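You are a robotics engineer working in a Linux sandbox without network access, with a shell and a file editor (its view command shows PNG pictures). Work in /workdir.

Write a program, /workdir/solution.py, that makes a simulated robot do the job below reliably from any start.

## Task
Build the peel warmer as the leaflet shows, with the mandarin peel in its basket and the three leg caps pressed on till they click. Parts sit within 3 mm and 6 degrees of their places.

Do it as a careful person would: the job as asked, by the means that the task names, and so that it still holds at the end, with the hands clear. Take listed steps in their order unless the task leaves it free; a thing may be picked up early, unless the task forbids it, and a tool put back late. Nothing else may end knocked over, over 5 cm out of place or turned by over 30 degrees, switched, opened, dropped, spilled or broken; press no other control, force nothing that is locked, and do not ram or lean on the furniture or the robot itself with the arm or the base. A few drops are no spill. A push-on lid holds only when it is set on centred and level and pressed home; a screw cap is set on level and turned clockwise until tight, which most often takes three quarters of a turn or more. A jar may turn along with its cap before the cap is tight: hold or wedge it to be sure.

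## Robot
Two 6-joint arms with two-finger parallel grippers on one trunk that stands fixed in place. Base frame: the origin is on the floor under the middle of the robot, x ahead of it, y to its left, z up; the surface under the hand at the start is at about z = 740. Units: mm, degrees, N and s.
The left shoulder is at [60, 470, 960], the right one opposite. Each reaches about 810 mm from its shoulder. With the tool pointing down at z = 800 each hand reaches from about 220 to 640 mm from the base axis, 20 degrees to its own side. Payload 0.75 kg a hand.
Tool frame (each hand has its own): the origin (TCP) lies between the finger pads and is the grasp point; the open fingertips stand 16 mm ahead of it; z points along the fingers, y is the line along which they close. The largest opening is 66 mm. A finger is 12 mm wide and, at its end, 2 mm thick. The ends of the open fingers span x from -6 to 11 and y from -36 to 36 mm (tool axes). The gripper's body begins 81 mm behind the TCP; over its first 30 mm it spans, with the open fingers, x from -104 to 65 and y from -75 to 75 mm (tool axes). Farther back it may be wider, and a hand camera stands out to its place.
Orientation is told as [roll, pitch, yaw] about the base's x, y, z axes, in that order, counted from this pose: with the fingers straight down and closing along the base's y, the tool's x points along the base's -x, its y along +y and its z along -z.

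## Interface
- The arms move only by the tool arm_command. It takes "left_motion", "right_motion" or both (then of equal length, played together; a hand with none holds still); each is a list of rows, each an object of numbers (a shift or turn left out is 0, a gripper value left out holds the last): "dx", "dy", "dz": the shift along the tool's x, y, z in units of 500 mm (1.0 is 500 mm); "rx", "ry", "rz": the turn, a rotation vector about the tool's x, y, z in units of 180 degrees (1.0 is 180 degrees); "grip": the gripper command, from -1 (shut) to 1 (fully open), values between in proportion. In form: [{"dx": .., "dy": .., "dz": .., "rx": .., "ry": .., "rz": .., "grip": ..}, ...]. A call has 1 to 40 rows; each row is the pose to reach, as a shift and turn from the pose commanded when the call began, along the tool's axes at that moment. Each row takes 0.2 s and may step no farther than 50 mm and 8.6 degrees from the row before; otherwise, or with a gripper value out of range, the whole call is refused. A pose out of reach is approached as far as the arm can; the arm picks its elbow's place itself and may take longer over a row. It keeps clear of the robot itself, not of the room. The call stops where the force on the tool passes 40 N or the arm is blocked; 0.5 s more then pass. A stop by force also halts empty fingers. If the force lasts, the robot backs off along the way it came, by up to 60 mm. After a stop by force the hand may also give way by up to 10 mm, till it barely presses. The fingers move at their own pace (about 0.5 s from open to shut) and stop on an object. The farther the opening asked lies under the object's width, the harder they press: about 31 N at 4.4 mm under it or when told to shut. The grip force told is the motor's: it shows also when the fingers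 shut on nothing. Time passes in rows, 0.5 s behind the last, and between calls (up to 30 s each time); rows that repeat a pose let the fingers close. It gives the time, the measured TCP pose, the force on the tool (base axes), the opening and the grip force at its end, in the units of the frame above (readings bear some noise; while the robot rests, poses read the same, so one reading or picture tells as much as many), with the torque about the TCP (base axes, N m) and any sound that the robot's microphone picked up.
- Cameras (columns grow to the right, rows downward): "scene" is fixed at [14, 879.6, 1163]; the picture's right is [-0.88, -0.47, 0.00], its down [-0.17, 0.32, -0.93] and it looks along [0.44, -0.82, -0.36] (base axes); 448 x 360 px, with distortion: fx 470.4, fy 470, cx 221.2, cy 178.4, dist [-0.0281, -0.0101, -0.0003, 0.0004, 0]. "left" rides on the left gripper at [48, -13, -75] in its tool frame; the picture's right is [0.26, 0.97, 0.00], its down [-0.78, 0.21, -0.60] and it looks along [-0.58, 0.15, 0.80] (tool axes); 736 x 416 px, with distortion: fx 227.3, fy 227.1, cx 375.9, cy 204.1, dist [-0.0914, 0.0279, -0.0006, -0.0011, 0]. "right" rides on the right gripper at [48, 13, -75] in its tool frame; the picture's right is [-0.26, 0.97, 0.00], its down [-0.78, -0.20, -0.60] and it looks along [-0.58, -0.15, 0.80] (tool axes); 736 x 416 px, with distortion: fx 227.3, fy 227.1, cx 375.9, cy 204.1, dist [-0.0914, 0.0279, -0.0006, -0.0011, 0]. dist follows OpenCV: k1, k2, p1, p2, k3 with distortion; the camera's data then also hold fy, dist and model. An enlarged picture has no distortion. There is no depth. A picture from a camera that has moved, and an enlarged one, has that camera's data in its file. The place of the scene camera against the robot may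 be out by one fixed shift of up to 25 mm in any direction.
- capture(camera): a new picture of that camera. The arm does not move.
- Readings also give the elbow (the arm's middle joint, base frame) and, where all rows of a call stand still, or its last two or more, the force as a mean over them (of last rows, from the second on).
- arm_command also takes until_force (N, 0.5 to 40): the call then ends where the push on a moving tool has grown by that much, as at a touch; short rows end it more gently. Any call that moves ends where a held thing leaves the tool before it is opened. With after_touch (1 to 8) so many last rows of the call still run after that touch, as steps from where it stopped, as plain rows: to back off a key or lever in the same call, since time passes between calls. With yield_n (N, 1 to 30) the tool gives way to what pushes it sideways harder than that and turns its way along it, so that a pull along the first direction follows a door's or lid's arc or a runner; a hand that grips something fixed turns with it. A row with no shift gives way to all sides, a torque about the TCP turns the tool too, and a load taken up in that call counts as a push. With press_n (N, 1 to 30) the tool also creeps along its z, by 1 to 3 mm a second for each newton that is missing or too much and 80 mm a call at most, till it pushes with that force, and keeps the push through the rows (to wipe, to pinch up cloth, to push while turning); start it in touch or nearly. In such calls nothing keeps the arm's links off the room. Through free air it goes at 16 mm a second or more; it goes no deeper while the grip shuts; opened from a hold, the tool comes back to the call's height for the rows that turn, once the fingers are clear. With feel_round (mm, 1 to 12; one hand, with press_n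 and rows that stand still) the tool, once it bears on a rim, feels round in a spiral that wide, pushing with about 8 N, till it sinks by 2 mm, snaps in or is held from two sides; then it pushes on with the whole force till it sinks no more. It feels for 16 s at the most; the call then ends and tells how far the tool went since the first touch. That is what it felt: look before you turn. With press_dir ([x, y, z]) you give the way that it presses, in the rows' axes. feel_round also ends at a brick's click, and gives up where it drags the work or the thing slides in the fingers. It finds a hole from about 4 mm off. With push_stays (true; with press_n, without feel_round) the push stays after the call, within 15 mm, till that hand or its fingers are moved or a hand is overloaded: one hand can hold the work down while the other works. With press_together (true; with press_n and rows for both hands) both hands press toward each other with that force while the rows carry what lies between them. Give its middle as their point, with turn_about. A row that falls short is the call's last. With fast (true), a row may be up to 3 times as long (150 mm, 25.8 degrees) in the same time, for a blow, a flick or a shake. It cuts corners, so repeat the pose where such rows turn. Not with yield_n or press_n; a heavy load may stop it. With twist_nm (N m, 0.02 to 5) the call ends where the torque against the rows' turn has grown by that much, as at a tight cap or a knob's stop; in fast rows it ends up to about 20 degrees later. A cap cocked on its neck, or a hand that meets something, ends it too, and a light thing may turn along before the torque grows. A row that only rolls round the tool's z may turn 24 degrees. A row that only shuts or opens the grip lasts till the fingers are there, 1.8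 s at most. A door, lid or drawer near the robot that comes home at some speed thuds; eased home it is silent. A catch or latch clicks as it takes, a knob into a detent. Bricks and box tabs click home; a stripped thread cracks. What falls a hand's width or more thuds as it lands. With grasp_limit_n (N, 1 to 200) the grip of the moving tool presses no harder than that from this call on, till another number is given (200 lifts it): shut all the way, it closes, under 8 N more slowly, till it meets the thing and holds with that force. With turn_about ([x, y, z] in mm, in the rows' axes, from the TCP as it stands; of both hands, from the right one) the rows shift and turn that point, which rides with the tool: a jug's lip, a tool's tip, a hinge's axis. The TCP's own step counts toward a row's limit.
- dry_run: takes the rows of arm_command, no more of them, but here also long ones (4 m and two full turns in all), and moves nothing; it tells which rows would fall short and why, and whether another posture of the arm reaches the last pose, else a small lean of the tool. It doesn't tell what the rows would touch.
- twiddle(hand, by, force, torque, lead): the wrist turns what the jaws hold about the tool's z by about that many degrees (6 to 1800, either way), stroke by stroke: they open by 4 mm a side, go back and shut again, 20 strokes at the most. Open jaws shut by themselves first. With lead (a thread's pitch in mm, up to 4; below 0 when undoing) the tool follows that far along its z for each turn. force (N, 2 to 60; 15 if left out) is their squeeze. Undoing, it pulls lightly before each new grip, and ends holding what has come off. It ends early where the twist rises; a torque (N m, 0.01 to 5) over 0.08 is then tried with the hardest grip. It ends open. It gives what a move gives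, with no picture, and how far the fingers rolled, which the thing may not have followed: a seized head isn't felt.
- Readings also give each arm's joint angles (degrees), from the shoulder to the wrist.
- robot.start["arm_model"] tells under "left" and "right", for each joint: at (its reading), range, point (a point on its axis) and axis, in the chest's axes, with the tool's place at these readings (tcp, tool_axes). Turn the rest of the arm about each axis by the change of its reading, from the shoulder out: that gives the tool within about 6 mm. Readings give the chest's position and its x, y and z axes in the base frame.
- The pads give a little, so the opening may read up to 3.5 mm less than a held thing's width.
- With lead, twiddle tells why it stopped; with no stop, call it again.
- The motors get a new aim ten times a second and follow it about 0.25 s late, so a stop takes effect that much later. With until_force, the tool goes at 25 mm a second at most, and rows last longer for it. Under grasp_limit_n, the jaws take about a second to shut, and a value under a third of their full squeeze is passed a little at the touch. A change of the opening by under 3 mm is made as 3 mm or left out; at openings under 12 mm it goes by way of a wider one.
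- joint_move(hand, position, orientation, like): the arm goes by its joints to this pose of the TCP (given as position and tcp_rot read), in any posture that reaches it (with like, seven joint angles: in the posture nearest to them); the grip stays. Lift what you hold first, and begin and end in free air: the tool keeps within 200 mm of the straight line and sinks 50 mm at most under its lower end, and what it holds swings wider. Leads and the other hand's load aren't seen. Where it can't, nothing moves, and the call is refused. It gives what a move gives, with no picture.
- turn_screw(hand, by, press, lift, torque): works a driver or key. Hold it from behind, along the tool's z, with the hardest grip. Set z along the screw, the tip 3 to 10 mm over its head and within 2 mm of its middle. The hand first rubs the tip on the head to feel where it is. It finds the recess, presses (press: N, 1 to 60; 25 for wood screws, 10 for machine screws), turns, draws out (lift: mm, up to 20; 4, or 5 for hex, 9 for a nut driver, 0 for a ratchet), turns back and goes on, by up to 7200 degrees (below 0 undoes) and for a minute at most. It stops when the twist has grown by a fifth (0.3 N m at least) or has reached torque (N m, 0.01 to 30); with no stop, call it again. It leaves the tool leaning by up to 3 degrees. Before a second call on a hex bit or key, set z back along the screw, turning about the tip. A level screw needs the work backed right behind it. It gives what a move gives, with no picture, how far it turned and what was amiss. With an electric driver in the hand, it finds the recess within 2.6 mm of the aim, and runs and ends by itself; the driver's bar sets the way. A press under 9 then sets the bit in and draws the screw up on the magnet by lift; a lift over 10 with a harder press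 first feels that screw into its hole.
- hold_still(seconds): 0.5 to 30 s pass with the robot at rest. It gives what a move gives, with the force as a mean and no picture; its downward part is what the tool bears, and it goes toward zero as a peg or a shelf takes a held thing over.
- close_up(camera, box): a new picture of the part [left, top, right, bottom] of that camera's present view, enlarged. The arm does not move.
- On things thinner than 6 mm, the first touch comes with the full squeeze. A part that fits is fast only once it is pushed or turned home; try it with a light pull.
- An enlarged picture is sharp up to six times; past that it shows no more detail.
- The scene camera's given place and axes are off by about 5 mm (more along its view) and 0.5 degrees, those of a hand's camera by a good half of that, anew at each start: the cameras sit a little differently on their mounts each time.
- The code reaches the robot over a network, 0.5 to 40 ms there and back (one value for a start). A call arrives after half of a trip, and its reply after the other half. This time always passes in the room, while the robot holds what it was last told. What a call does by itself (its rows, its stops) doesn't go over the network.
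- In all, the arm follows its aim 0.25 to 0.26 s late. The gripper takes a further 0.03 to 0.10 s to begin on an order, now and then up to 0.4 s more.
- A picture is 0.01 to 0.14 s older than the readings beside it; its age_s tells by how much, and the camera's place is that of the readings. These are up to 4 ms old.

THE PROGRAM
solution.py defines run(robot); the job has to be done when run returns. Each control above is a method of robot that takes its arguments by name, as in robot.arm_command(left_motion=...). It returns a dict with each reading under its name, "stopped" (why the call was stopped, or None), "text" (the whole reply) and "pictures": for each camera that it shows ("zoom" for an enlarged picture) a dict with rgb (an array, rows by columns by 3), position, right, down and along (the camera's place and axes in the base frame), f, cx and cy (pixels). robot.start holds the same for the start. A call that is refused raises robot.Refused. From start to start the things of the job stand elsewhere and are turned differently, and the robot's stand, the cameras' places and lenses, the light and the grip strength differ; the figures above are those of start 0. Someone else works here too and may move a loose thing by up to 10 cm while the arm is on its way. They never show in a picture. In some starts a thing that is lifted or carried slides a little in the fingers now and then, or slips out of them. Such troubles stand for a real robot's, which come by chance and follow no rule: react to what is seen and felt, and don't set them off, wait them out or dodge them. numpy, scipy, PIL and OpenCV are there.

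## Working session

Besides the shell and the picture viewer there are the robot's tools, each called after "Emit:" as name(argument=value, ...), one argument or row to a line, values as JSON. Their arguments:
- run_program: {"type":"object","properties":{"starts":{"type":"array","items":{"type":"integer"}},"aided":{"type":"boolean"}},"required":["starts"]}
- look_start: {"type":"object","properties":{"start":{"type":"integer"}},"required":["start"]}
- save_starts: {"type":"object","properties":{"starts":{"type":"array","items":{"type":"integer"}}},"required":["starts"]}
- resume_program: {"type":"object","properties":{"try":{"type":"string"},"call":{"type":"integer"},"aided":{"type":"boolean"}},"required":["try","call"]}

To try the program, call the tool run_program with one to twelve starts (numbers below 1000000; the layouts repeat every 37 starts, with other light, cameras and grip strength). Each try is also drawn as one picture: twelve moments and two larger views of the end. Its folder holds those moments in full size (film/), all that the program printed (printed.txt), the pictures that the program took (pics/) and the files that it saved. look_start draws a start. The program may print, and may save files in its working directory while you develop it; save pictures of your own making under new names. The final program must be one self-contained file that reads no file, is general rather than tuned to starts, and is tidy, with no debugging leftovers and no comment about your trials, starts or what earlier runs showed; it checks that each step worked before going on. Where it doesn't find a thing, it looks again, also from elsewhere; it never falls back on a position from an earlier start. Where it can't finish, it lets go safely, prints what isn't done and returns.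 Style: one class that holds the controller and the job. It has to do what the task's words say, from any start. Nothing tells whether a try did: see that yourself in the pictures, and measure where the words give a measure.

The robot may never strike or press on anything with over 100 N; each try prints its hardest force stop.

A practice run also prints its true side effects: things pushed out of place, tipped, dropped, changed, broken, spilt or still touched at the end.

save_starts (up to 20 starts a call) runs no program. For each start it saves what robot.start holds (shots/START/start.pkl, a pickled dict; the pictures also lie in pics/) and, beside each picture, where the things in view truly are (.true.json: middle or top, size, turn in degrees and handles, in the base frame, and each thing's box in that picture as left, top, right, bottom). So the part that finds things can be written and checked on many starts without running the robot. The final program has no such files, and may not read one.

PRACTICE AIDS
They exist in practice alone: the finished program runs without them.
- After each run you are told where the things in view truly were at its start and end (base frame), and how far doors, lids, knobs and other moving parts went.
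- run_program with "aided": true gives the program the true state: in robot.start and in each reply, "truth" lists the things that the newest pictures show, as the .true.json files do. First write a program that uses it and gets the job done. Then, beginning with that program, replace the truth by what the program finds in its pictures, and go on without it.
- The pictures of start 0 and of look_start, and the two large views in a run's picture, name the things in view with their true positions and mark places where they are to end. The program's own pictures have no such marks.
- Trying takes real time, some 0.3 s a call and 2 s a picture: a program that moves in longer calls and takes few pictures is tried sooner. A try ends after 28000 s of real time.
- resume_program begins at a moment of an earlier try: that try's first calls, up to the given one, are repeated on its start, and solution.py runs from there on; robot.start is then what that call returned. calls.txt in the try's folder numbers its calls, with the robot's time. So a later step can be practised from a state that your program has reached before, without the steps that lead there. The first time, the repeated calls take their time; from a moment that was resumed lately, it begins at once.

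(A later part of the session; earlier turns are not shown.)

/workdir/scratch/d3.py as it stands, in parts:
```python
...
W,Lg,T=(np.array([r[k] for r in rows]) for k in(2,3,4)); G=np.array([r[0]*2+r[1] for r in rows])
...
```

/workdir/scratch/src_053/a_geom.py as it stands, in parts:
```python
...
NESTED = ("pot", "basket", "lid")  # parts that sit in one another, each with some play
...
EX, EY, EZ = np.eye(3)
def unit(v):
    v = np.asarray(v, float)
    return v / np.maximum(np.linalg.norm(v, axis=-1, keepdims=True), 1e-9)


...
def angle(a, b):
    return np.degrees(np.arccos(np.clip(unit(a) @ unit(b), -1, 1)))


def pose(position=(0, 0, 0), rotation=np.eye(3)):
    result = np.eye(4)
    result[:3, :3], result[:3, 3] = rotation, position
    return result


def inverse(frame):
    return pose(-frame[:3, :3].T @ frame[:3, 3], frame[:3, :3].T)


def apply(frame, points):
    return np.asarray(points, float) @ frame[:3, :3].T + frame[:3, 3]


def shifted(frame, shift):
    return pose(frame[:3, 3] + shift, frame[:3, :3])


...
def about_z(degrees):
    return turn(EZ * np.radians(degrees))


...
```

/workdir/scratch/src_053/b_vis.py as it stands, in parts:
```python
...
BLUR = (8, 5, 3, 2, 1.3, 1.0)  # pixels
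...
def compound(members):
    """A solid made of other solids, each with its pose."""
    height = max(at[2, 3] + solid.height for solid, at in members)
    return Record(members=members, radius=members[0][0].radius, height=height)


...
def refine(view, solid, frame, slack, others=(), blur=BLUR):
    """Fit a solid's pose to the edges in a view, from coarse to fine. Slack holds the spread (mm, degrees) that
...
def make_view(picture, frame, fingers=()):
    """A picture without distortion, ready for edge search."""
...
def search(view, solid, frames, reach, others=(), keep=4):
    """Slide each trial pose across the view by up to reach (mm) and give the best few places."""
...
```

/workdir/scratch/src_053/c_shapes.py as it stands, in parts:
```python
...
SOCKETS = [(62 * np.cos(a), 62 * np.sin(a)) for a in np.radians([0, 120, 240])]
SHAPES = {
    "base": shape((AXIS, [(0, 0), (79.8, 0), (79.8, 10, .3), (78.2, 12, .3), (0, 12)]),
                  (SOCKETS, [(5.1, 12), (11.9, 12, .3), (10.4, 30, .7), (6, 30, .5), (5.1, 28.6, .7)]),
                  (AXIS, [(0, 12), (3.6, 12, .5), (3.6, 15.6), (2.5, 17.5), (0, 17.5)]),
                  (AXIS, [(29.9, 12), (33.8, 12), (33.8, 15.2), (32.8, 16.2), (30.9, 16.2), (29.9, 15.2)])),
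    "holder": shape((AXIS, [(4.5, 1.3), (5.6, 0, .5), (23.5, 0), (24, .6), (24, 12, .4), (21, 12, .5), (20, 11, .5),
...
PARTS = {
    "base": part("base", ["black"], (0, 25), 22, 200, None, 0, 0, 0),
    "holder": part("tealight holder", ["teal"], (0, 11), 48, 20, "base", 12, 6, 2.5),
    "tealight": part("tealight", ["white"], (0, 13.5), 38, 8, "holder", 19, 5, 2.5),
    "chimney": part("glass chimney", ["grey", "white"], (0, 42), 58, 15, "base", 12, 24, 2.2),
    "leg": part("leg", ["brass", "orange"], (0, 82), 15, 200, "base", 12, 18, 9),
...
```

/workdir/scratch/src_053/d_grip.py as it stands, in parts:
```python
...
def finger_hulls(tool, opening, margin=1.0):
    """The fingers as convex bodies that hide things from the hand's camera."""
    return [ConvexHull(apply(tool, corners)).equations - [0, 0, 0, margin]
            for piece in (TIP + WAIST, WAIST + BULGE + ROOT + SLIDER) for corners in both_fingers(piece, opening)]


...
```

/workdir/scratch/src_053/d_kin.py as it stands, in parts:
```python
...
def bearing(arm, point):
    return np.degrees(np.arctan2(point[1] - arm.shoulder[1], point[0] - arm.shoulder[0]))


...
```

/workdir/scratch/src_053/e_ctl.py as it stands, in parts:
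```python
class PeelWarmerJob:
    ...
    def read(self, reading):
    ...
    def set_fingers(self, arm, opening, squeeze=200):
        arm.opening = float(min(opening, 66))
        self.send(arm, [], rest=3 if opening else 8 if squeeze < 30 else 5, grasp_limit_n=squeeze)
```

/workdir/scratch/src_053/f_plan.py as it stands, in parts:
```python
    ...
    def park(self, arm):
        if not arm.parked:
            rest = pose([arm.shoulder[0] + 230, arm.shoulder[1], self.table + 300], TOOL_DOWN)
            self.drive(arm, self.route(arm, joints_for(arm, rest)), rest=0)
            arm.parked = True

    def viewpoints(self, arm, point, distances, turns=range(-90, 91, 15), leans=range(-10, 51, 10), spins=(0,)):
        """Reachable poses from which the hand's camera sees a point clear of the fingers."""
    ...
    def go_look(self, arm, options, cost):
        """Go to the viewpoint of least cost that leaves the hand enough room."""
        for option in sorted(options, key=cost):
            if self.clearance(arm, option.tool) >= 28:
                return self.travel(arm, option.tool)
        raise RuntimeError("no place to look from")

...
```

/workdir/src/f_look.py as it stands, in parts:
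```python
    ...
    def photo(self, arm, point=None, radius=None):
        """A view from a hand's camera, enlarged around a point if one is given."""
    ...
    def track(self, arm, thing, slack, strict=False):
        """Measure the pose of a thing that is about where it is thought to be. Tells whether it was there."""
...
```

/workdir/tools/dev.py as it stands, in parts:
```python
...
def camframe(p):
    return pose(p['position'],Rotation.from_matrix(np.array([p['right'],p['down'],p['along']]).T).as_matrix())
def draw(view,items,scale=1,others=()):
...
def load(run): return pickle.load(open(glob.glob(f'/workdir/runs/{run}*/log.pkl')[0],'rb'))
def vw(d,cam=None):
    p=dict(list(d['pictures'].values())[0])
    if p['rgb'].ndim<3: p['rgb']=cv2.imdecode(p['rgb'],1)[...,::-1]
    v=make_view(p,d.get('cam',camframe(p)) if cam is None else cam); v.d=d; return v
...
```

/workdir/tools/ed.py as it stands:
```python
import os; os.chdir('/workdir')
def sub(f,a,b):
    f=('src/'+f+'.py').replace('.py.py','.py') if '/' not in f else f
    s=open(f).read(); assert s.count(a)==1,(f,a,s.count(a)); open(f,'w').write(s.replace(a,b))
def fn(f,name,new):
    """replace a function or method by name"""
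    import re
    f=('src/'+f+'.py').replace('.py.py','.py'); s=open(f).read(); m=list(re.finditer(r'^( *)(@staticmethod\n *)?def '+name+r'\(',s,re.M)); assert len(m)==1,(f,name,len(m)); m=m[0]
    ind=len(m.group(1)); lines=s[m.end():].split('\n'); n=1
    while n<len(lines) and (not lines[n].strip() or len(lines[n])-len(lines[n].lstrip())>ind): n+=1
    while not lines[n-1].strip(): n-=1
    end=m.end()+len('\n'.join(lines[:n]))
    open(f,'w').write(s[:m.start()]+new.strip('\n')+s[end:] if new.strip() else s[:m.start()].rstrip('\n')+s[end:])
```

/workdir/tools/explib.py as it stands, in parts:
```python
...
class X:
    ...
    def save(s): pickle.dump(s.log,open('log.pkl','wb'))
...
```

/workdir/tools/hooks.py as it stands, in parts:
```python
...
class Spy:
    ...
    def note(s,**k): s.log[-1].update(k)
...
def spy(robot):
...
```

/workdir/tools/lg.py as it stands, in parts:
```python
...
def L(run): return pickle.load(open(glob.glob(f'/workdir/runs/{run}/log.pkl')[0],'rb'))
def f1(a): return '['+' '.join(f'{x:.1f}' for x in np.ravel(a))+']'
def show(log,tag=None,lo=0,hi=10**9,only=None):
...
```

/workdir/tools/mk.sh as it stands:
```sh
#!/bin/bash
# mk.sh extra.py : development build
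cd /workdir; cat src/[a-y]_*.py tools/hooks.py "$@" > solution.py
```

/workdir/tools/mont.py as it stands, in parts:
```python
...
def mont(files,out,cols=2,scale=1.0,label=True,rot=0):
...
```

```bash
cd /workdir; wc -c scratch/e1.py scratch/e2.py scratch/x8.py; head -c 2500 scratch/e2.py; echo; echo ---; head -c 1800 scratch/x8.py; cat > /tmp/a.py <<'EOF'
exec(open('/workdir/tools/lg.py').read())
log=L('052_start62')
i0=[i for i,d in enumerate(log) if d['tag']=='pot' and 'centre' in d['stack']][0]
show(log,lo=i0-3,hi=i0+20)
EOF
python3 /tmp/a.py
```

```text
3237 scratch/e1.py
2617 scratch/e2.py
 573 scratch/x8.py
6427 total
exec(open('/workdir/tools/ed.py').read())
sub('a_geom','DEPTH_BIAS = 1.2','DEPTH_BIAS = 1.5')
fn('g_act','off_axis','''
    def off_axis(self, arm, thing):
        """The level shift from the axis of the base and its legs to a nested part that has just been measured."""
        nested = [other for other in self.things if other.kind in NESTED]
        firm = compound([(other.solid, other.home) for other in self.parts
                         if other.home is not None and other.kind not in (*NESTED, "peel")])
        view = self.close_look(arm, self.assembly)
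        fit = refine(view, firm, self.base.frame, (3, 0.5), nested, (14,) + BLUR)
        place = apply(fit.frame if fit.found > FOUND else self.base.frame, thing.seat * EZ)
        return (thing.frame[:3, 3] - DEPTH_BIAS * unit(middle_of(thing) - view.frame[:3, 3]) - place) * [1, 1, 0]
''')
sub('f_look','''        fit = recognise(close, thing.kind, middle, reach, self.others(thing), thing.fallen, depths,
                        self.table + np.array(heights))
''','''        on_top = thing.kind in NESTED and middle[2] > self.table + 80
        fit = recognise(close, thing.kind, middle, reach, self.others(thing), thing.fallen and not on_top, depths,
                        self.table + np.array(heights))
''')
fn('g_act','fit_part','''
    def fit_part(self, thing):
        """Work at a part until it sits. Tells whether that came about."""
        self.clicked = False
        while thing.attempts < 12:
            try:
                if self.mount(thing):
                    thing.home = pose([*thing.place, thing.seat])
                    self.move_base(self.base.frame)
                    return True
                print(f"{thing.name}: not seated yet")
            except self.setbacks as setback:
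                print(f"{thing.name}: {setback}")
                self.get_clear()
            thing.attempts += 1
        return False
''')
fn('g_act','check_caps','''
    def check_caps(self):
        """See to each fitted cap again. Only a press tells whether it is still home."""
        self.popped = False
        for cap in self.parts:
            if cap.kind == "cap" and cap.home is not None:
                cap.home, cap.attempts, cap.fallen = None, 0, True
                self.fit_part(cap)
''')
sub('g_act','''            self.fit_part(self.next_part(kind))
            self.check_caps()
''','''            thing = self.next_part(kind)
            if not self.fit_part(thing):
                raise Runt
---

def run(robot):
    r,j=spy(robot); j.setbacks=(RuntimeError,)
    fp,oa=j.fit_part,j.off_axis
    n=[0]
    def fit(thing):
        o=fp(thing)
        if thing.kind=='pot': j.popped=True
        return o
    def off(arm,thing):
        o=oa(arm,thing); print('off',thing.kind,np.round(o[:2],1),round(LAST[0].found,2),'held' if arm.held else 'free')
        if thing.kind=='lid' and not arm.held and n[0]<3:
            n[0]+=1; return o+9
        return o
    j.fit_part,j.off_axis=fit,off
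    try: j.run()
    finally: r.save(); print('cpu',round(time.process_time()))
732 828 arm_c put_on/lower/steer miss[0.2 0.5 2.5] tz826.0 F[0.4 -0.3 1.4]
733 829 arm_c put_on/lower/steer miss[-0.2 0.1 0.4] tz825.5 F[1.4 0.3 1.0]
734 830 arm_c put_on/lower/steer miss[-0.2 -0.8 -1.9] tz822.9 F[-2.5 -3.5 0.6]
735 831 arm_c put_on/centre at[405.6 -21.1 871.8] w3.0 F[0.2 -0.8 0.5]
736 0 close put_on/centre/track base True [407.4 19.5 738.8] ax[0.1 -0.1] f0.65 n92
737 0 close put_on/centre/track ring True [407.5 19.2 850.7] ax[0.1 -0.1] f0.72 n58
738 0 close put_on/centre/track pot True [407.6 19.2 821.1] ax[-0.7 0.0] f0.76 n224 grip[16.8 40.1 58.8] gax[-19.2 0.1 -54.0]
739 0 close put_on/centre
740 832 arm_c put_on/let_go at[405.6 -21.0 871.6] w3.0 F[-0.2 -1.0 0.2]
741 834 arm_c put_on/let_go at[405.8 -21.1 871.5] w10.0 F[-0.2 -0.9 1.5]
742 835 arm_c put_on/let_go/steer miss[2.3 1.4 1.9] tz877.3 F[-4.6 -8.6 -1.7]
743 837 arm_c put_on/let_go/slide at[384.6 -20.9 928.7] w10.0 F[1.5 2.3 -4.3]
744 0 close track base True [407.4 19.5 739.5] ax[0.1 -0.1] f0.55 n154
745 0 close track ring True [407.5 19.3 851.4] ax[0.1 -0.1] f0.62 n124
746 0 close track pot True [407.3 19.2 820.6] ax[0.1 -0.0] f0.76 n320
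747 841 arm_c inspect/travel at[477.7 -334.9 957.1] w10.0 F[8.1 2.6 0.1]
748 843 arm_c inspect/survey at[477.7 -335.5 957.1] w0.0 F[7.1 1.7 0.2]
749 0 captu inspect/survey
750 0 close inspect rec basket [547.1 -309.7 745.0] tilt0 f0.79
751 848 arm_c pick/grip_at at[477.0 -335.2 957.2] w17.0 F[2.4 0.9 -2.0]
752 850 arm_c pick/grip_at/travel at[551.3 -356.7 849.2] w17.0 F[-7.4 -1.3 2.0]
753 0 close pick/grip_at/track basket True [546.3 -309.7 745.2] ax[0.1 -0.2] f0.77 n482
754 852 arm_c pick/grip_at/slide at[560.0 -352.1 815.8] w17.0 F[-7.4 -1.2 2.1]
755 0 close pick/grip_at/track basket True [546.3 -309.8 745.3] ax[0.1 -0.2] f0.78 n408
```

```bash
cd /workdir; cat > scratch/x11.py <<'EOF'

def run(robot):
    r,j=spy(robot); j.setbacks=(RuntimeError,)
    fp,oa=j.fit_part,j.off_axis
    def off(arm,thing):
        o=oa(arm,thing); r.note(off=(thing.kind,o,bool(arm.held),LAST[0].found)); return o
    def fit(thing):
        if thing.kind=='pot':
            keep=('arms','dip','table','ground','relief','span','leaflet','parts','base','stands')
            r.note(snap=pickle.dumps({k:getattr(j,k) for k in keep}))
        o=fp(thing)
        if o and thing.kind in NESTED:
            r.tag='ref_'+thing.kind
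            for hand,views in (('right',((0,0),(-50,.7),(50,.7))),('left',((0,0),(0,.7)))):
                arm=j.arms[hand]; j.set_fingers(arm,0); top=apply(j.base.frame,140*EZ)
                for turn_by,slope in views:
                    wanted=about_z(bearing(arm,top)+turn_by)@unit([slope,0,-1])
                    try:
                        j.go_look(arm,j.viewpoints(arm,top,(170,200,240),leans=range(-30,51,10)),lambda o:o.strain+angle(o.sight,wanted)/3)
                    except RuntimeError: continue
                    j.track(arm,j.base,(3,.5)); j.photo(arm,top,85); r.note(ref=(thing.kind,j.base.frame.copy()))
            j.park(j.arms['left'])
        return o
    j.fit_part,j.off_axis=fit,off
    try: j.run()
    finally:
        for d in r.log:
            if not (d['tag'].startswith('ref') or d['tag'] in NESTED+('peel',)): d['pictures']={}
        r.save(); print('cpu',round(time.process_time()))
EOF
bash tools/mk.sh scratch/x11.py
```

```text
(no output)
```

Emit:
run_program(
  starts=[74,77,98,75,78,83,76,80],
  aided=true,
)

```text
start 74: the program ran to its end; ended at 1198 s after 1077 calls; force stops 0; side effects: none; picture: runs/054_start74/film.png
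truly, at the start (base frame, mm): peel warmer base middle [476.0, 67.0, 755.0], turned -89.0 degrees; tealight holder middle [297.0, 232.0, 754.0], turned 115.0 degrees; tealight middle [298.0, 316.0, 756.0], turned 105.0 degrees; glass chimney middle [344.0, 449.0, 774.0], turned 126.0 degrees; brass leg middle [415.0, 215.0, 807.0], turned -90.0 degrees; brass leg middle [480.0, 215.0, 807.0], turned -90.0 degrees; brass leg middle [545.0, 215.0, 807.0], turned -90.0 degrees; pot ring middle [489.0, 375.0, 759.0], turned -90.0 degrees; copper pot middle [510.0, -108.0, 776.0], turned -90.0 degrees; steeping basket middle [565.0, -232.0, 772.0], turned 107.0 degrees; mandarin peel middle [404.0, -107.0, 758.0], turned 103.0 degrees; copper lid middle [447.0, -229.0, 764.0], turned -87.0 degrees; leg cap middle [361.0, -260.0, 757.0], turned 146.0 degrees; leg cap middle [440.0, -305.0, 757.0], turned 78.0 degrees; leg cap middle [317.0, -156.0, 757.0], turned -54.0 degrees; peel warmer parts board middle [435.0, 330.0, 753.0], turned -90.0 degrees
truly, at the end (base frame, mm): peel warmer base middle [476.0, 67.0, 755.0], turned -89.0 degrees; tealight holder middle [476.0, 67.0, 758.0], turned -101.0 degrees; tealight middle [476.0, 67.0, 767.0], turned -123.0 degrees; glass chimney middle [476.0, 67.0, 778.0], turned -5.0 degrees; brass leg middle [538.0, 68.0, 811.0], turned -127.0 degrees; brass leg middle [446.0, 12.0, 811.0], turned -100.0 degrees; brass leg middle [444.0, 120.0, 811.0], turned -116.0 degrees; pot ring middle [471.0, 58.0, 856.0], turned 151.0 degrees; copper pot middle [476.0, 67.0, 850.0], turned -4.0 degrees; steeping basket middle [477.0, 67.0, 866.0], turned 61.0 degrees; copper lid middle [477.0, 67.0, 897.0], turned -158.0 degrees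; leg cap middle [444.0, 120.0, 869.0], turned -98.0 degrees; leg cap middle [446.0, 12.0, 869.0], turned 43.0 degrees; leg cap middle [538.0, 68.0, 869.0], turned 7.0 degrees; peel warmer parts board middle [435.0, 330.0, 753.0], turned -90.0 degrees; peel warmer parts board middle [435.0, -200.0, 744.0], turned -90.0 degrees
The peel warmer is built.
cpu 153

start 77: the program ran to its end; ended at 1068 s after 958 calls; force stops 0; side effects: none; picture: runs/054_start77/film.png
truly, at the start (base frame, mm): peel warmer base middle [454.0, 60.0, 755.0], turned -86.0 degrees; tealight holder middle [330.0, 307.0, 752.0], turned -4.0 degrees; tealight middle [433.0, 289.0, 756.0], turned -81.0 degrees; glass chimney middle [380.0, 214.0, 774.0], turned -16.0 degrees; brass leg middle [465.0, 215.0, 807.0], turned -90.0 degrees; brass leg middle [530.0, 215.0, 807.0], turned -90.0 degrees; brass leg middle [595.0, 215.0, 807.0], turned -90.0 degrees; pot ring middle [539.0, 375.0, 759.0], turned -90.0 degrees; copper pot middle [557.0, -125.0, 776.0], turned -92.0 degrees; steeping basket middle [570.0, -305.0, 772.0], turned -102.0 degrees; mandarin peel middle [529.0, -215.0, 758.0], turned -152.0 degrees; copper lid middle [452.0, -194.0, 764.0], turned -92.0 degrees; leg cap middle [442.0, -312.0, 757.0], turned -95.0 degrees; leg cap middle [425.0, -103.0, 757.0], turned -122.0 degrees; leg cap middle [343.0, -240.0, 757.0], turned -34.0 degrees; peel warmer parts board middle [480.0, -215.0, 744.0], turned -92.0 degrees
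truly, at the end (base frame, mm): peel warmer base middle [454.0, 60.0, 755.0], turned -86.0 degrees; tealight holder middle [454.0, 60.0, 758.0], turned 98.0 degrees; tealight middle [455.0, 60.0, 767.0], turned -78.0 degrees; glass chimney middle [454.0, 60.0, 778.0], turned -121.0 degrees; brass leg middle [516.0, 64.0, 812.0], turned -110.0 degrees; brass leg middle [427.0, 4.0, 811.0], turned -119.0 degrees; brass leg middle [419.0, 111.0, 811.0], turned -108.0 degrees; pot ring middle [464.0, 61.0, 856.0], turned -86.0 degrees; copper pot middle [453.0, 60.0, 850.0], turned -100.0 degrees; steeping basket middle [454.0, 60.0, 866.0], turned -146.0 degrees; copper lid middle [454.0, 60.0, 897.0], turned -161.0 degrees; leg cap middle [427.0, 4.0, 869.0], turned -139.0 degrees; leg cap middle [419.0, 111.0, 869.0], turned -57.0 degrees; leg cap middle [516.0, 64.0, 869.0], turned -110.0 degrees; peel warmer parts board middle [485.0, 330.0, 753.0], turned -90.0 degrees; peel warmer parts board middle [480.0, -215.0, 744.0], turned -92.0 degrees
The peel warmer is built.
cpu 152

start 98: the program ran to its end; ended at 1193 s after 1031 calls; force stops 0; side effects: none; picture: runs/054_start98/film.png
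truly, at the start (base frame, mm): peel warmer base middle [471.0, 60.0, 755.0], turned -96.0 degrees; tealight holder middle [304.0, 177.0, 754.0], turned -143.0 degrees; tealight middle [356.0, 303.0, 756.0], turned -15.0 degrees; glass chimney middle [306.0, 438.0, 774.0], turned -81.0 degrees; brass leg middle [415.0, 215.0, 807.0], turned -90.0 degrees; brass leg middle [480.0, 215.0, 807.0], turned -90.0 degrees; brass leg middle [545.0, 215.0, 807.0], turned -90.0 degrees; pot ring middle [489.0, 375.0, 759.0], turned -90.0 degrees; copper pot middle [512.0, -110.0, 776.0], turned -89.0 degrees; steeping basket middle [533.0, -317.0, 772.0], turned 28.0 degrees; mandarin peel middle [321.0, -130.0, 758.0], turned -48.0 degrees; copper lid middle [410.0, -184.0, 764.0], turned -89.0 degrees; leg cap middle [348.0, -323.0, 757.0], turned -64.0 degrees; leg cap middle [423.0, -73.0, 757.0], turned 52.0 degrees; leg cap middle [335.0, -62.0, 757.0], turned 135.0 degrees; peel warmer parts board middle [438.0, -204.0, 744.0], turned -89.0 degrees
truly, at the end (base frame, mm): peel warmer base middle [471.0, 60.0, 755.0], turned -96.0 degrees; tealight holder middle [470.0, 60.0, 758.0], turned -76.0 degrees; tealight middle [470.0, 60.0, 767.0], turned 87.0 degrees; glass chimney middle [471.0, 60.0, 778.0], turned -40.0 degrees; brass leg middle [532.0, 53.0, 811.0], turned 169.0 degrees; brass leg middle [434.0, 10.0, 812.0], turned -117.0 degrees; brass leg middle [446.0, 117.0, 811.0], turned -104.0 degrees; pot ring middle [480.0, 59.0, 856.0], turned -96.0 degrees; copper pot middle [470.0, 61.0, 850.0], turned -11.0 degrees; steeping basket middle [470.0, 60.0, 867.0], turned 60.0 degrees; copper lid middle [470.0, 61.0, 898.0], turned 13.0 degrees; leg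 cap middle [446.0, 117.0, 869.0], turned 62.0 degrees; leg cap middle [434.0, 9.0, 869.0], turned 81.0 degrees; leg cap middle [532.0, 54.0, 869.0], turned 153.0 degrees; peel warmer parts board middle [435.0, 330.0, 753.0], turned -90.0 degrees; peel warmer parts board middle [438.0, -204.0, 744.0], turned -89.0 degrees
steeping basket: stopped in row 4 (right hand): the held thing left the tool; the commanded pose is now the measured one
The peel warmer is built.
cpu 178

start 75: the program ran to its end; ended at 1091 s after 956 calls; force stops 0; side effects: none; picture: runs/054_start75/film.png
truly, at the start (base frame, mm): peel warmer base middle [500.0, 65.0, 755.0], turned -92.0 degrees; tealight holder middle [402.0, 246.0, 754.0], turned -130.0 degrees; tealight middle [346.0, 474.0, 756.0], turned 111.0 degrees; glass chimney middle [389.0, 342.0, 774.0], turned 27.0 degrees; brass leg middle [465.0, 226.0, 807.0], turned -88.0 degrees; brass leg middle [530.0, 228.0, 807.0], turned -88.0 degrees; brass leg middle [595.0, 230.0, 807.0], turned -88.0 degrees; pot ring middle [535.0, 388.0, 759.0], turned -88.0 degrees; copper pot middle [560.0, -108.0, 776.0], turned -90.0 degrees; steeping basket middle [558.0, -311.0, 772.0], turned -70.0 degrees; mandarin peel middle [340.0, -348.0, 755.0], turned -71.0 degrees; copper lid middle [457.0, -180.0, 764.0], turned -90.0 degrees; leg cap middle [428.0, -332.0, 757.0], turned -65.0 degrees; leg cap middle [458.0, -266.0, 757.0], turned -91.0 degrees; leg cap middle [554.0, -200.0, 757.0], turned -166.0 degrees; peel warmer parts board middle [485.0, -200.0, 744.0], turned -90.0 degrees
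truly, at the end (base frame, mm): peel warmer base middle [500.0, 65.0, 755.0], turned -92.0 degrees; tealight holder middle [501.0, 66.0, 758.0], turned -108.0 degrees; tealight middle [501.0, 66.0, 767.0], turned -20.0 degrees; glass chimney middle [501.0, 66.0, 778.0], turned 73.0 degrees; brass leg middle [563.0, 64.0, 811.0], turned 149.0 degrees; brass leg middle [468.0, 12.0, 812.0], turned -113.0 degrees; brass leg middle [471.0, 120.0, 811.0], turned -102.0 degrees; pot ring middle [510.0, 65.0, 856.0], turned -92.0 degrees; copper pot middle [500.0, 65.0, 850.0], turned -121.0 degrees; steeping basket middle [500.0, 65.0, 867.0], turned -121.0 degrees; copper lid middle [500.0, 66.0, 898.0], turned 17.0 degrees; leg cap middle [563.0, 64.0, 869.0], turned -115.0 degrees; leg cap middle [471.0, 120.0, 869.0], turned -9.0 degrees; leg cap middle [467.0, 12.0, 869.0], turned -107.0 degrees; peel warmer parts board middle [481.0, 342.0, 753.0], turned -89.0 degrees; peel warmer parts board middle [485.0, -200.0, 744.0], turned -90.0 degrees
mandarin peel: it is not where it was
The peel warmer is built.
cpu 134

start 78: the program ran to its end; ended at 1165 s after 1021 calls; force stops 0; side effects: none; picture: runs/054_start78/film.png
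truly, at the start (base frame, mm): peel warmer base middle [535.0, 15.0, 755.0], turned -90.0 degrees; tealight holder middle [333.0, 160.0, 752.0], turned 123.0 degrees; tealight middle [395.0, 410.0, 756.0], turned -6.0 degrees; glass chimney middle [410.0, 258.0, 774.0], turned 87.0 degrees; brass leg middle [465.0, 177.0, 807.0], turned -87.0 degrees; brass leg middle [530.0, 180.0, 807.0], turned -87.0 degrees; brass leg middle [595.0, 184.0, 807.0], turned -87.0 degrees; pot ring middle [532.0, 341.0, 759.0], turned -87.0 degrees; copper pot middle [578.0, -224.0, 776.0], turned 88.0 degrees; steeping basket middle [557.0, -366.0, 772.0], turned 77.0 degrees; mandarin peel middle [383.0, -394.0, 758.0], turned 147.0 degrees; copper lid middle [367.0, -126.0, 764.0], turned -78.0 degrees; leg cap middle [446.0, -88.0, 749.0], turned -90.0 degrees; leg cap middle [432.0, -334.0, 757.0], turned -52.0 degrees; leg cap middle [362.0, -204.0, 757.0], turned 68.0 degrees; peel warmer parts board middle [476.0, -270.0, 744.0], turned -93.0 degrees
truly, at the end (base frame, mm): peel warmer base middle [535.0, 15.0, 755.0], turned -90.0 degrees; tealight holder middle [535.0, 15.0, 758.0], turned -119.0 degrees; tealight middle [535.0, 15.0, 767.0], turned 41.0 degrees; glass chimney middle [535.0, 16.0, 778.0], turned 159.0 degrees; brass leg middle [597.0, 15.0, 811.0], turned -172.0 degrees; brass leg middle [504.0, -39.0, 811.0], turned -168.0 degrees; brass leg middle [504.0, 69.0, 811.0], turned -104.0 degrees; pot ring middle [531.0, 6.0, 856.0], turned 150.0 degrees; copper pot middle [534.0, 14.0, 850.0], turned -173.0 degrees; steeping basket middle [533.0, 14.0, 866.0], turned -176.0 degrees; copper lid middle [534.0, 14.0, 897.0], turned -78.0 degrees; leg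 cap middle [504.0, -39.0, 869.0], turned -30.0 degrees; leg cap middle [504.0, 69.0, 869.0], turned 57.0 degrees; leg cap middle [597.0, 15.0, 869.0], turned -5.0 degrees; peel warmer parts board middle [479.0, 293.0, 753.0], turned -87.0 degrees; peel warmer parts board middle [476.0, -270.0, 744.0], turned -93.0 degrees
The peel warmer is built.
cpu 137

start 83: the program ran to its end; ended at 1264 s after 1156 calls; force stops 0; side effects: none; picture: runs/054_start83/film.png
truly, at the start (base frame, mm): peel warmer base middle [476.0, 12.0, 755.0], turned -83.0 degrees; tealight holder middle [309.0, 120.0, 753.0], turned 37.0 degrees; tealight middle [293.0, 241.0, 756.0], turned 93.0 degrees; glass chimney middle [303.0, 359.0, 774.0], turned -30.0 degrees; brass leg middle [415.0, 165.0, 807.0], turned -90.0 degrees; brass leg middle [480.0, 165.0, 807.0], turned -90.0 degrees; brass leg middle [545.0, 165.0, 807.0], turned -90.0 degrees; pot ring middle [489.0, 325.0, 759.0], turned -90.0 degrees; copper pot middle [510.0, -158.0, 776.0], turned -90.0 degrees; steeping basket middle [570.0, -323.0, 772.0], turned 13.0 degrees; mandarin peel middle [282.0, -190.0, 755.0], turned 44.0 degrees; copper lid middle [373.0, -164.0, 764.0], turned 98.0 degrees; leg cap middle [361.0, -371.0, 757.0], turned 171.0 degrees; leg cap middle [492.0, -344.0, 757.0], turned -22.0 degrees; leg cap middle [455.0, -284.0, 757.0], turned 15.0 degrees; peel warmer parts board middle [435.0, -250.0, 744.0], turned -90.0 degrees
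truly, at the end (base frame, mm): peel warmer base middle [476.0, 12.0, 755.0], turned -83.0 degrees; tealight holder middle [476.0, 11.0, 758.0], turned 29.0 degrees; tealight middle [475.0, 12.0, 767.0], turned 173.0 degrees; glass chimney middle [476.0, 12.0, 778.0], turned 26.0 degrees; brass leg middle [537.0, 20.0, 811.0], turned 171.0 degrees; brass leg middle [452.0, -46.0, 811.0], turned -86.0 degrees; brass leg middle [438.0, 61.0, 811.0], turned -105.0 degrees; pot ring middle [471.0, 3.0, 856.0], turned 157.0 degrees; copper pot middle [475.0, 12.0, 850.0], turned -108.0 degrees; steeping basket middle [476.0, 13.0, 866.0], turned 125.0 degrees; copper lid middle [475.0, 12.0, 897.0], turned -171.0 degrees; leg cap middle [537.0, 20.0, 869.0], turned -87.0 degrees; leg cap middle [452.0, -46.0, 869.0], turned 9.0 degrees; leg cap middle [438.0, 61.0, 869.0], turned 88.0 degrees; peel warmer parts board middle [435.0, 280.0, 753.0], turned -90.0 degrees; peel warmer parts board middle [433.0, -251.0, 744.0], turned -91.0 degrees
tealight holder: it is not where it was
The peel warmer is built.
cpu 155

start 76: the program ran to its end; ended at 1212 s after 1008 calls; force stops 0; side effects: none; picture: runs/054_start76/film.png
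truly, at the start (base frame, mm): peel warmer base middle [535.0, -35.0, 755.0], turned -90.0 degrees; tealight holder middle [346.0, 156.0, 754.0], turned -168.0 degrees; tealight middle [521.0, 213.0, 756.0], turned 1.0 degrees; glass chimney middle [405.0, 355.0, 774.0], turned 98.0 degrees; brass leg middle [437.0, 158.0, 807.0], turned -92.0 degrees; brass leg middle [502.0, 156.0, 807.0], turned -92.0 degrees; brass leg middle [567.0, 154.0, 807.0], turned -92.0 degrees; pot ring middle [517.0, 316.0, 759.0], turned -92.0 degrees; copper pot middle [560.0, -208.0, 776.0], turned -90.0 degrees; steeping basket middle [651.0, -383.0, 769.0], turned 170.0 degrees; mandarin peel middle [367.0, -152.0, 758.0], turned 151.0 degrees; copper lid middle [457.0, -280.0, 764.0], turned -90.0 degrees; leg cap middle [421.0, -501.0, 749.0], turned 8.0 degrees; leg cap middle [445.0, -208.0, 757.0], turned 53.0 degrees; leg cap middle [506.0, -446.0, 757.0], turned -44.0 degrees; peel warmer parts board middle [485.0, -300.0, 744.0], turned -90.0 degrees
truly, at the end (base frame, mm): peel warmer base middle [535.0, -35.0, 755.0], turned -90.0 degrees; tealight holder middle [535.0, -35.0, 758.0], turned 148.0 degrees; tealight middle [536.0, -36.0, 767.0], turned 106.0 degrees; glass chimney middle [535.0, -35.0, 778.0], turned -12.0 degrees; brass leg middle [597.0, -35.0, 812.0], turned -125.0 degrees; brass leg middle [504.0, -89.0, 812.0], turned 171.0 degrees; brass leg middle [504.0, 19.0, 811.0], turned -102.0 degrees; pot ring middle [530.0, -43.0, 856.0], turned 150.0 degrees; copper pot middle [536.0, -34.0, 850.0], turned -102.0 degrees; steeping basket middle [535.0, -34.0, 867.0], turned -166.0 degrees; copper lid middle [535.0, -34.0, 897.0], turned 5.0 degrees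; leg cap middle [597.0, -35.0, 870.0], turned -105.0 degrees; leg cap middle [504.0, 19.0, 869.0], turned 148.0 degrees; leg cap middle [504.0, -89.0, 869.0], turned 15.0 degrees; peel warmer parts board middle [485.0, -300.0, 744.0], turned -90.0 degrees; peel warmer parts board middle [462.0, 269.0, 753.0], turned -93.0 degrees
tealight: not seated yet
The peel warmer is built.
cpu 164

start 80: the program ran to its end; ended at 1099 s after 967 calls; force stops 0; side effects: none; picture: runs/054_start80/film.png
truly, at the start (base frame, mm): peel warmer base middle [436.0, 24.0, 755.0], turned 92.0 degrees; tealight holder middle [357.0, 160.0, 754.0], turned -63.0 degrees; tealight middle [286.0, 154.0, 755.0], turned -88.0 degrees; glass chimney middle [304.0, 255.0, 774.0], turned 80.0 degrees; brass leg middle [415.0, 165.0, 807.0], turned -90.0 degrees; brass leg middle [480.0, 165.0, 807.0], turned -90.0 degrees; brass leg middle [545.0, 165.0, 807.0], turned -90.0 degrees; pot ring middle [489.0, 325.0, 759.0], turned -90.0 degrees; copper pot middle [510.0, -158.0, 776.0], turned -90.0 degrees; steeping basket middle [599.0, -292.0, 769.0], turned 153.0 degrees; mandarin peel middle [308.0, -101.0, 758.0], turned 55.0 degrees; copper lid middle [398.0, -123.0, 764.0], turned 166.0 degrees; leg cap middle [427.0, -342.0, 757.0], turned -60.0 degrees; leg cap middle [367.0, -317.0, 757.0], turned -171.0 degrees; leg cap middle [438.0, -256.0, 757.0], turned 69.0 degrees; peel warmer parts board middle [435.0, 280.0, 753.0], turned -90.0 degrees
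truly, at the end (base frame, mm): peel warmer base middle [436.0, 24.0, 755.0], turned 92.0 degrees; tealight holder middle [436.0, 24.0, 758.0], turned -140.0 degrees; tealight middle [437.0, 24.0, 767.0], turned 57.0 degrees; glass chimney middle [436.0, 25.0, 778.0], turned 152.0 degrees; brass leg middle [468.0, -29.0, 811.0], turned 175.0 degrees; brass leg middle [466.0, 79.0, 811.0], turned -99.0 degrees; brass leg middle [374.0, 22.0, 811.0], turned -112.0 degrees; pot ring middle [440.0, 16.0, 856.0], turned -149.0 degrees; copper pot middle [436.0, 24.0, 850.0], turned 175.0 degrees; steeping basket middle [436.0, 25.0, 866.0], turned -175.0 degrees; copper lid middle [436.0, 25.0, 897.0], turned 84.0 degrees; leg cap middle [468.0, -29.0, 869.0], turned 86.0 degrees; leg cap middle [466.0, 79.0, 869.0], turned 131.0 degrees; leg cap middle [374.0, 22.0, 869.0], turned 143.0 degrees; peel warmer parts board middle [435.0, 280.0, 753.0], turned -90.0 degrees; peel warmer parts board middle [435.0, -250.0, 744.0], turned -90.0 degrees
The peel warmer is built.
cpu 163
```

```bash
cd /workdir; cat > scratch/off.py <<'EOF'
exec(open('/workdir/tools/lg.py').read())
from multiprocessing import get_context
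NAME=dict(pot='copper pot',basket='steeping basket',lid='copper lid',base='peel warmer base')
RIM=dict(pot=50,basket=47,lid=6)
def measure(d,kind,base):
    v=vw(d); v.fingers=finger_hulls(d['tool'],d['op'])
    asm=d['asm']; nested=[Record(kind=k,solid=SHAPES[k],frame=base@h) for k,h in asm if k in NESTED]
    firm=compound([(SHAPES[k],h) for k,h in asm if k not in (*NESTED,'peel')])
    f=refine(v,firm,base,(3,.5),nested,(14,)+BLUR)
    others=[Record(kind=k,solid=SHAPES[k],frame=f.frame@h) for k,h in asm if k!=kind]
    p=refine(v,SHAPES[kind],f.frame@pose([0,0,PARTS[kind].seat]),(2,2),others,(14,)+BLUR)
    inv=inverse(f.frame); eye=apply(inv,v.frame[:3,3]); rim=apply(inv@p.frame,RIM[kind]*EZ)-EZ*(RIM[kind]+PARTS[kind].seat); eye=eye-EZ*(RIM[kind]+PARTS[kind].seat)
    s=unit(rim-eye); R=f.frame[:3,:3]
    return dict(raw=R@rim,s=R@s,plane=R@(rim-s*rim[2]/s[2]),f=f.found,n=f.count,pf=p.found,h=d['h'],dist=np.linalg.norm(eye),caps=None)
def one(path):
    log=pickle.load(open(path,'rb')); T={}; out={}
    for i,d in enumerate(log):
        tr=d.get('truth') or []
        for t in (tr['things'] if isinstance(tr,dict) else tr): T[t['name']]=np.array(t['centre'])
        if 'off' in d: out.setdefault(d['off'][0],dict(off=[],ref=[]))['off'].append((d['off'][1][:2],d['off'][2],d['off'][3],(T[NAME[d['off'][0]]]-T[NAME['base']])[:2],i))
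        if 'ref' in d:
            kind,base=d['ref']; o=out[kind]; o['ref'].append(measure(d,kind,base)); o['true']=(T[NAME[kind]]-T[NAME['base']])[:2]
    return path.split('/')[-2],out
if __name__=='__main__':
  with get_context('fork').Pool(2) as p: res=p.map(one,sorted(glob.glob(f'/workdir/runs/{sys.argv[1]}*/log.pkl')))
  pickle.dump(res,open('/workdir/scratch/off.pkl','wb'))
  for run,out in res:
    for kind,o in out.items():
        print(run[4:],kind,'true',f1(o['true']),'prod',' '.join(f"{'H' if h else 'F'}{f1(x)}t{f1(t)}" for x,h,f,t,i in o['off']))
        print('     ',' | '.join(f"{m['h'][0]}{angle(m['s'],-EZ):.0f} {f1(m['plane'][:2])} dz{m['raw'][2]:.1f}" for m in o['ref']))
EOF
python3 scratch/off.py 054
```

```text
start74 pot true [0.0 0.0] prod H[0.3 -0.3]t[0.0 0.0]
      r39 [0.8 0.2] dz-0.8 | r39 [0.8 0.3] dz-0.7 | r49 [0.8 0.1] dz-1.2 | l18 [0.6 0.4] dz-0.4 | l38 [0.7 0.4] dz-0.7
start74 basket true [1.0 -1.0] prod H[1.1 -0.5]t[1.0 0.0]
      r41 [1.1 -0.3] dz-0.7 | r42 [1.2 -0.2] dz-0.4 | r52 [1.0 -0.3] dz-0.9 | l21 [0.8 -0.3] dz-0.5 | l41 [1.1 -0.3] dz-0.7
start74 lid true [1.0 0.0] prod H[-0.3 -1.0]t[1.0 -1.0] F[1.5 0.8]t[1.0 0.0]
      r41 [1.8 0.4] dz0.4 | r41 [1.8 1.0] dz0.4 | r52 [1.8 1.2] dz0.1 | l20 [1.9 0.8] dz-0.3 | l40 [2.0 0.6] dz-0.1
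start75 pot true [1.0 1.0] prod H[-0.5 -0.3]t[2.0 2.0]
      r38 [0.6 0.7] dz-0.8 | r48 [0.5 0.8] dz-0.6 | r49 [0.6 0.6] dz-0.8 | l29 [0.6 0.7] dz-0.7 | l38 [0.4 0.9] dz-0.7
start75 basket true [1.0 0.0] prod H[-0.1 -0.1]t[1.0 1.0]
      r41 [0.3 0.2] dz-0.7 | r52 [0.3 0.2] dz-0.6 | r52 [0.2 0.2] dz-0.7 | l31 [0.2 0.2] dz-0.9 | l42 [0.1 0.2] dz-0.7
start75 lid true [0.0 1.0] prod H[-0.4 0.7]t[0.0 1.0] F[-0.5 0.9]t[0.0 1.0]
      r41 [-0.4 0.8] dz-0.5 | r52 [0.2 1.0] dz-0.1 | r52 [-0.1 1.3] dz-0.1 | l31 [-0.1 1.0] dz-1.3 | l41 [-0.1 0.7] dz-0.8
start76 pot true [1.0 1.0] prod H[-1.5 -1.1]t[-1.0 0.0]
      r29 [0.6 0.8] dz-0.8 | r39 [0.5 0.9] dz-0.4 | r39 [0.4 0.7] dz-0.8 | l38 [0.5 1.0] dz-0.8 | l38 [0.5 1.0] dz-0.9
start76 basket true [1.0 1.0] prod H[0.2 0.6]t[1.0 1.0]
      r31 [0.6 0.8] dz-0.7 | r42 [0.7 0.8] dz-0.3 | r41 [0.3 0.7] dz-0.8 | l40 [0.6 0.8] dz-0.8 | l40 [0.5 0.8] dz-0.8
start76 lid true [0.0 1.0] prod H[-1.3 -0.6]t[0.0 0.0] F[0.7 0.8]t[0.0 1.0]
      r31 [0.7 0.7] dz-1.0 | r41 [0.7 0.8] dz-0.5 | r40 [0.4 1.0] dz-0.3 | l40 [0.6 0.7] dz-0.8 | l40 [0.6 0.7] dz-0.7
start77 pot true [-1.0 0.0] prod H[-0.7 0.6]t[-1.0 1.0]
      r38 [-0.7 0.3] dz-0.6 | r38 [-0.8 0.2] dz-0.7 | r48 [-0.8 0.3] dz-0.9 | l0 [-1.0 0.2] dz0.0 | l38 [-0.8 0.1] dz-0.6
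start77 basket true [-1.0 0.0] prod H[-1.2 0.2]t[-1.0 0.0]
      r41 [-0.7 0.6] dz-0.3 | r41 [-0.7 0.3] dz-0.7 | r52 [-0.9 0.3] dz-0.8 | l1 [-0.8 0.0] dz-0.2 | l42 [-0.6 0.1] dz-0.4
start77 lid true [0.0 0.0] prod H[0.1 -0.7]t[0.0 0.0] F[0.2 -0.3]t[0.0 0.0]
      r41 [0.3 0.0] dz-0.5 | r41 [0.1 -0.1] dz-0.6 | r51 [0.4 0.6] dz0.1 | l0 [0.7 -0.7] dz0.6 | l42 [0.5 -0.4] dz-0.5
start78 pot true [0.0 0.0] prod H[-0.7 -0.7]t[0.0 0.0]
      r38 [0.1 -0.1] dz-0.7 | r38 [0.1 -0.0] dz-0.7 | r49 [0.1 0.1] dz-0.6 | l38 [0.1 -0.0] dz-0.6 | l38 [0.2 -0.1] dz-0.6
start78 basket true [-1.0 -1.0] prod H[-0.5 -0.6]t[0.0 0.0]
      r41 [-0.8 -0.3] dz-0.9 | r41 [-0.8 -0.3] dz-0.9 | r52 [-0.8 0.1] dz-0.2 | l41 [-0.7 -0.4] dz-0.6 | l41 [-0.7 -0.5] dz-0.6
start78 lid true [-1.0 -1.0] prod H[-1.6 0.2]t[-2.0 -1.0] F[-0.0 -1.0]t[-1.0 -1.0]
      r40 [-0.5 -0.9] dz-0.8 | r41 [-0.6 -0.9] dz-1.0 | r52 [-1.0 -0.2] dz-0.4 | l41 [-1.0 -1.4] dz-0.5 | l41 [-1.0 -1.2] dz-0.7
start80 pot true [0.0 0.0] prod H[-1.6 -0.7]t[-1.0 -1.0]
      r28 [0.6 -0.5] dz-0.8 | r38 [0.7 -0.6] dz-0.8 | r38 [0.6 -0.5] dz-0.7 | l18 [0.5 -0.3] dz-0.4 | l38 [0.6 -0.6] dz-0.6
start80 basket true [0.0 0.0] prod H[0.6 -1.3]t[0.0 -1.0]
      r31 [-0.2 -0.6] dz-1.3 | r41 [0.4 -0.6] dz-0.6 | r41 [-0.0 -0.5] dz-0.8 | l19 [-0.1 -0.4] dz-0.9 | l40 [0.2 -0.8] dz-0.5
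start80 lid true [0.0 1.0] prod H[1.3 0.9]t[1.0 2.0] F[0.6 0.7]t[0.0 1.0]
      r30 [1.2 1.1] dz-1.0 | r42 [1.2 0.3] dz-0.8 | r40 [0.7 0.9] dz-0.3 | l19 [0.5 0.2] dz-0.1 | l40 [1.0 0.4] dz-0.6
start83 pot true [0.0 0.0] prod H[-1.4 0.3]t[-2.0 0.0]
      r30 [0.1 0.7] dz-1.0 | r39 [0.4 0.6] dz-0.7 | r37 [0.2 0.5] dz-1.1 | l28 [0.4 0.7] dz-0.8 | l38 [0.4 0.7] dz-0.7
start83 basket true [0.0 0.0] prod H[-1.7 -0.1]t[-2.0 0.0]
      r32 [0.4 0.1] dz-1.0 | r42 [0.8 0.1] dz-0.5 | r41 [0.4 0.2] dz-1.0 | l30 [0.5 0.2] dz-0.7 | l41 [0.6 0.1] dz-0.7
start83 lid true [-1.0 0.0] prod H[0.4 1.0]t[0.0 1.0] F[0.4 1.0]t[-1.0 0.0]
      r31 [-0.1 0.5] dz-0.8 | r41 [0.3 0.5] dz-0.6 | r40 [-0.1 0.7] dz-0.3 | l29 [0.1 0.3] dz-1.1 | l40 [0.1 0.4] dz-1.0
start98 pot true [-1.0 1.0] prod H[-1.3 -0.4]t[0.0 2.0]
      r39 [0.2 1.0] dz-0.7 | r39 [0.1 1.1] dz-0.8 | r49 [0.2 1.3] dz-0.5 | l28 [0.4 0.8] dz-0.6 | l38 [0.1 1.0] dz-0.7
start98 basket true [-1.0 1.0] prod H[-0.7 0.5]t[-1.0 1.0]
      r42 [-0.3 0.7] dz-0.6 | r42 [-0.4 0.6] dz-1.0 | r52 [-0.3 1.0] dz-0.3 | l31 [-0.0 0.4] dz-0.7 | l42 [-0.4 0.6] dz-0.8
start98 lid true [-1.0 1.0] prod H[-0.5 0.3]t[-1.0 1.0] F[-0.3 0.5]t[-1.0 1.0]
      r41 [-0.7 0.7] dz-0.5 | r41 [-0.5 0.6] dz-0.8 | r52 [-0.5 1.4] dz0.3 | l30 [-0.3 0.7] dz-0.7 | l41 [-0.3 0.6] dz-0.7
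```

```bash
cd /workdir; cat > scratch/off2.py <<'EOF'
exec(open('/workdir/tools/lg.py').read())
import json
from PIL import Image
B={72:(524,66,-3),74:(476,67,-89),75:(500,65,-92),76:(535,-35,-90),77:(454,60,-86),78:(535,15,-90),79:(485,65,-90),80:(436,24,92),81:(448,71,3),83:(476,12,-83),84:(499,71,-90),98:(471,60,-96)}
asm=[(k,pose([0,0,PARTS[k].seat])) for k in PARTS if k not in('leg','cap','peel')]+[(k,pose([*s,PARTS[k].seat])) for k in('leg','cap') for s in SOCKETS]
def ld(p):
    j=json.load(open(p[:-4]+'.json')); j['rgb']=np.array(Image.open(p).convert('RGB')); return make_view(j,camframe(j))
ims=[]
for n,(x,y,yaw) in B.items():
    ps=sorted(glob.glob(f'runs/053_start{n}/pics/*_zoom.png'),key=lambda p:int(os.path.basename(p).split('_')[0]))
    v,vl=ld(ps[-1]),ld(ps[-2]); v.fingers=vl.fingers=()
    whole=compound([(SHAPES[k],h) for k,h in asm]); b0=pose([x,y,740],about_z(yaw+90))
    eye=v.frame[:3,3]; best=None
    tr=[shifted(b0@pose(rotation=about_z(a)),(b0[:3,3]-eye)*k) for a in(-6,-3,0,3,6) for k in(-.04,0,.04)]
    fits=[refine(v,whole,t,(20,10),blur=(14,)+BLUR) for t in search(v,whole,tr,30,keep=4)]
    fits=[refine(v,whole,f.frame,(5,3),blur=(14,)+BLUR) for f in fits]
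    base=max(fits,key=lambda f:f.found).frame
    nested=[Record(kind=k,solid=SHAPES[k],frame=base@h) for k,h in asm if k in NESTED]
    f=refine(v,compound([(SHAPES[k],h) for k,h in asm if k not in NESTED]),base,(3,1),nested,(14,)+BLUR); s_=f'{n} f{f.found:.2f} n{f.count:.0f}'
    items=[(compound([(SHAPES[k],h) for k,h in asm if k in('cap','ring')]),f.frame)]
    for kind,rimh,vv in(('lid',6,vl),('basket',47,v),('pot',50,v)):
        others=[Record(kind=k,solid=SHAPES[k],frame=f.frame@h) for k,h in asm if k!=kind]
        p=refine(vv,SHAPES[kind],f.frame@pose([0,0,PARTS[kind].seat]),(2,2),others,(14,)+BLUR); up=EZ*(rimh+PARTS[kind].seat)
        inv=inverse(f.frame); e=apply(inv,eye)-up; rim=apply(inv@p.frame,rimh*EZ)-up; s=unit(rim-e); R=f.frame[:3,:3]
        pl=R@(rim-s*rim[2]/s[2]); s_+=f' | {kind} {f1(pl[:2])} ={np.hypot(*pl[:2]):.1f} dz{rim[2]:.1f} f{p.found:.2f}'
        if kind=='lid': items.append((SHAPES[kind],p.frame,(255,0,255)))
    print(s_); ims.append(draw(v,items))
mont([ims[i] for i in(1,4,11,2)],'/workdir/scratch/o.png',2)
EOF
python3 scratch/off2.py
```

```text
72 f0.54 n77 | lid [1.3 1.5] =2.0 dz0.5 f0.55 | basket [-0.7 0.5] =0.8 dz-0.4 f0.73 | pot [0.4 1.0] =1.1 dz0.4 f0.69
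74 f0.46 n107 | lid [2.2 0.7] =2.3 dz0.3 f0.60 | basket [0.7 0.1] =0.7 dz-0.3 f0.78 | pot [0.5 0.3] =0.6 dz-0.2 f0.72
75 f0.49 n92 | lid [2.2 1.0] =2.4 dz0.4 f0.61 | basket [0.7 -0.0] =0.7 dz-0.1 f0.79 | pot [1.0 0.9] =1.3 dz0.1 f0.71
76 f0.53 n138 | lid [0.6 0.4] =0.7 dz-0.5 f0.53 | basket [0.1 -0.1] =0.1 dz-0.5 f0.73 | pot [0.3 -0.3] =0.5 dz0.1 f0.65
77 f0.50 n112 | lid [0.8 2.7] =2.8 dz0.2 f0.54 | basket [-0.5 0.5] =0.7 dz-0.2 f0.73 | pot [0.2 0.7] =0.8 dz0.2 f0.59
78 f0.55 n107 | lid [0.5 -0.1] =0.5 dz-0.4 f0.56 | basket [-0.4 0.5] =0.7 dz-0.6 f0.79 | pot [0.8 0.9] =1.2 dz0.0 f0.70
79 f0.52 n131 | lid [-0.3 1.5] =1.5 dz-0.0 f0.64 | basket [-1.4 0.1] =1.4 dz-0.7 f0.75 | pot [0.0 0.3] =0.3 dz-0.0 f0.79
80 f0.44 n135 | lid [-0.2 1.4] =1.4 dz0.3 f0.60 | basket [0.1 1.0] =1.0 dz0.1 f0.80 | pot [1.1 1.5] =1.9 dz0.4 f0.77
81 f0.42 n118 | lid [0.0 1.5] =1.5 dz-0.1 f0.58 | basket [-1.1 -0.0] =1.1 dz-0.6 f0.74 | pot [0.3 0.4] =0.5 dz0.1 f0.66
83 f0.53 n146 | lid [0.7 0.0] =0.7 dz-1.5 f0.61 | basket [-0.5 -0.9] =1.0 dz-1.4 f0.75 | pot [0.3 -0.4] =0.6 dz-0.1 f0.72
84 f0.58 n93 | lid [1.3 1.4] =1.9 dz-0.2 f0.65 | basket [-0.0 0.0] =0.0 dz-0.3 f0.78 | pot [-0.1 -0.2] =0.2 dz-0.1 f0.75
98 f0.46 n468 | lid [1.7 1.2] =2.1 dz-0.2 f0.35 | basket [0.7 1.1] =1.3 dz-0.8 f0.67 | pot [1.2 -0.2] =1.2 dz0.4 f0.70
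```

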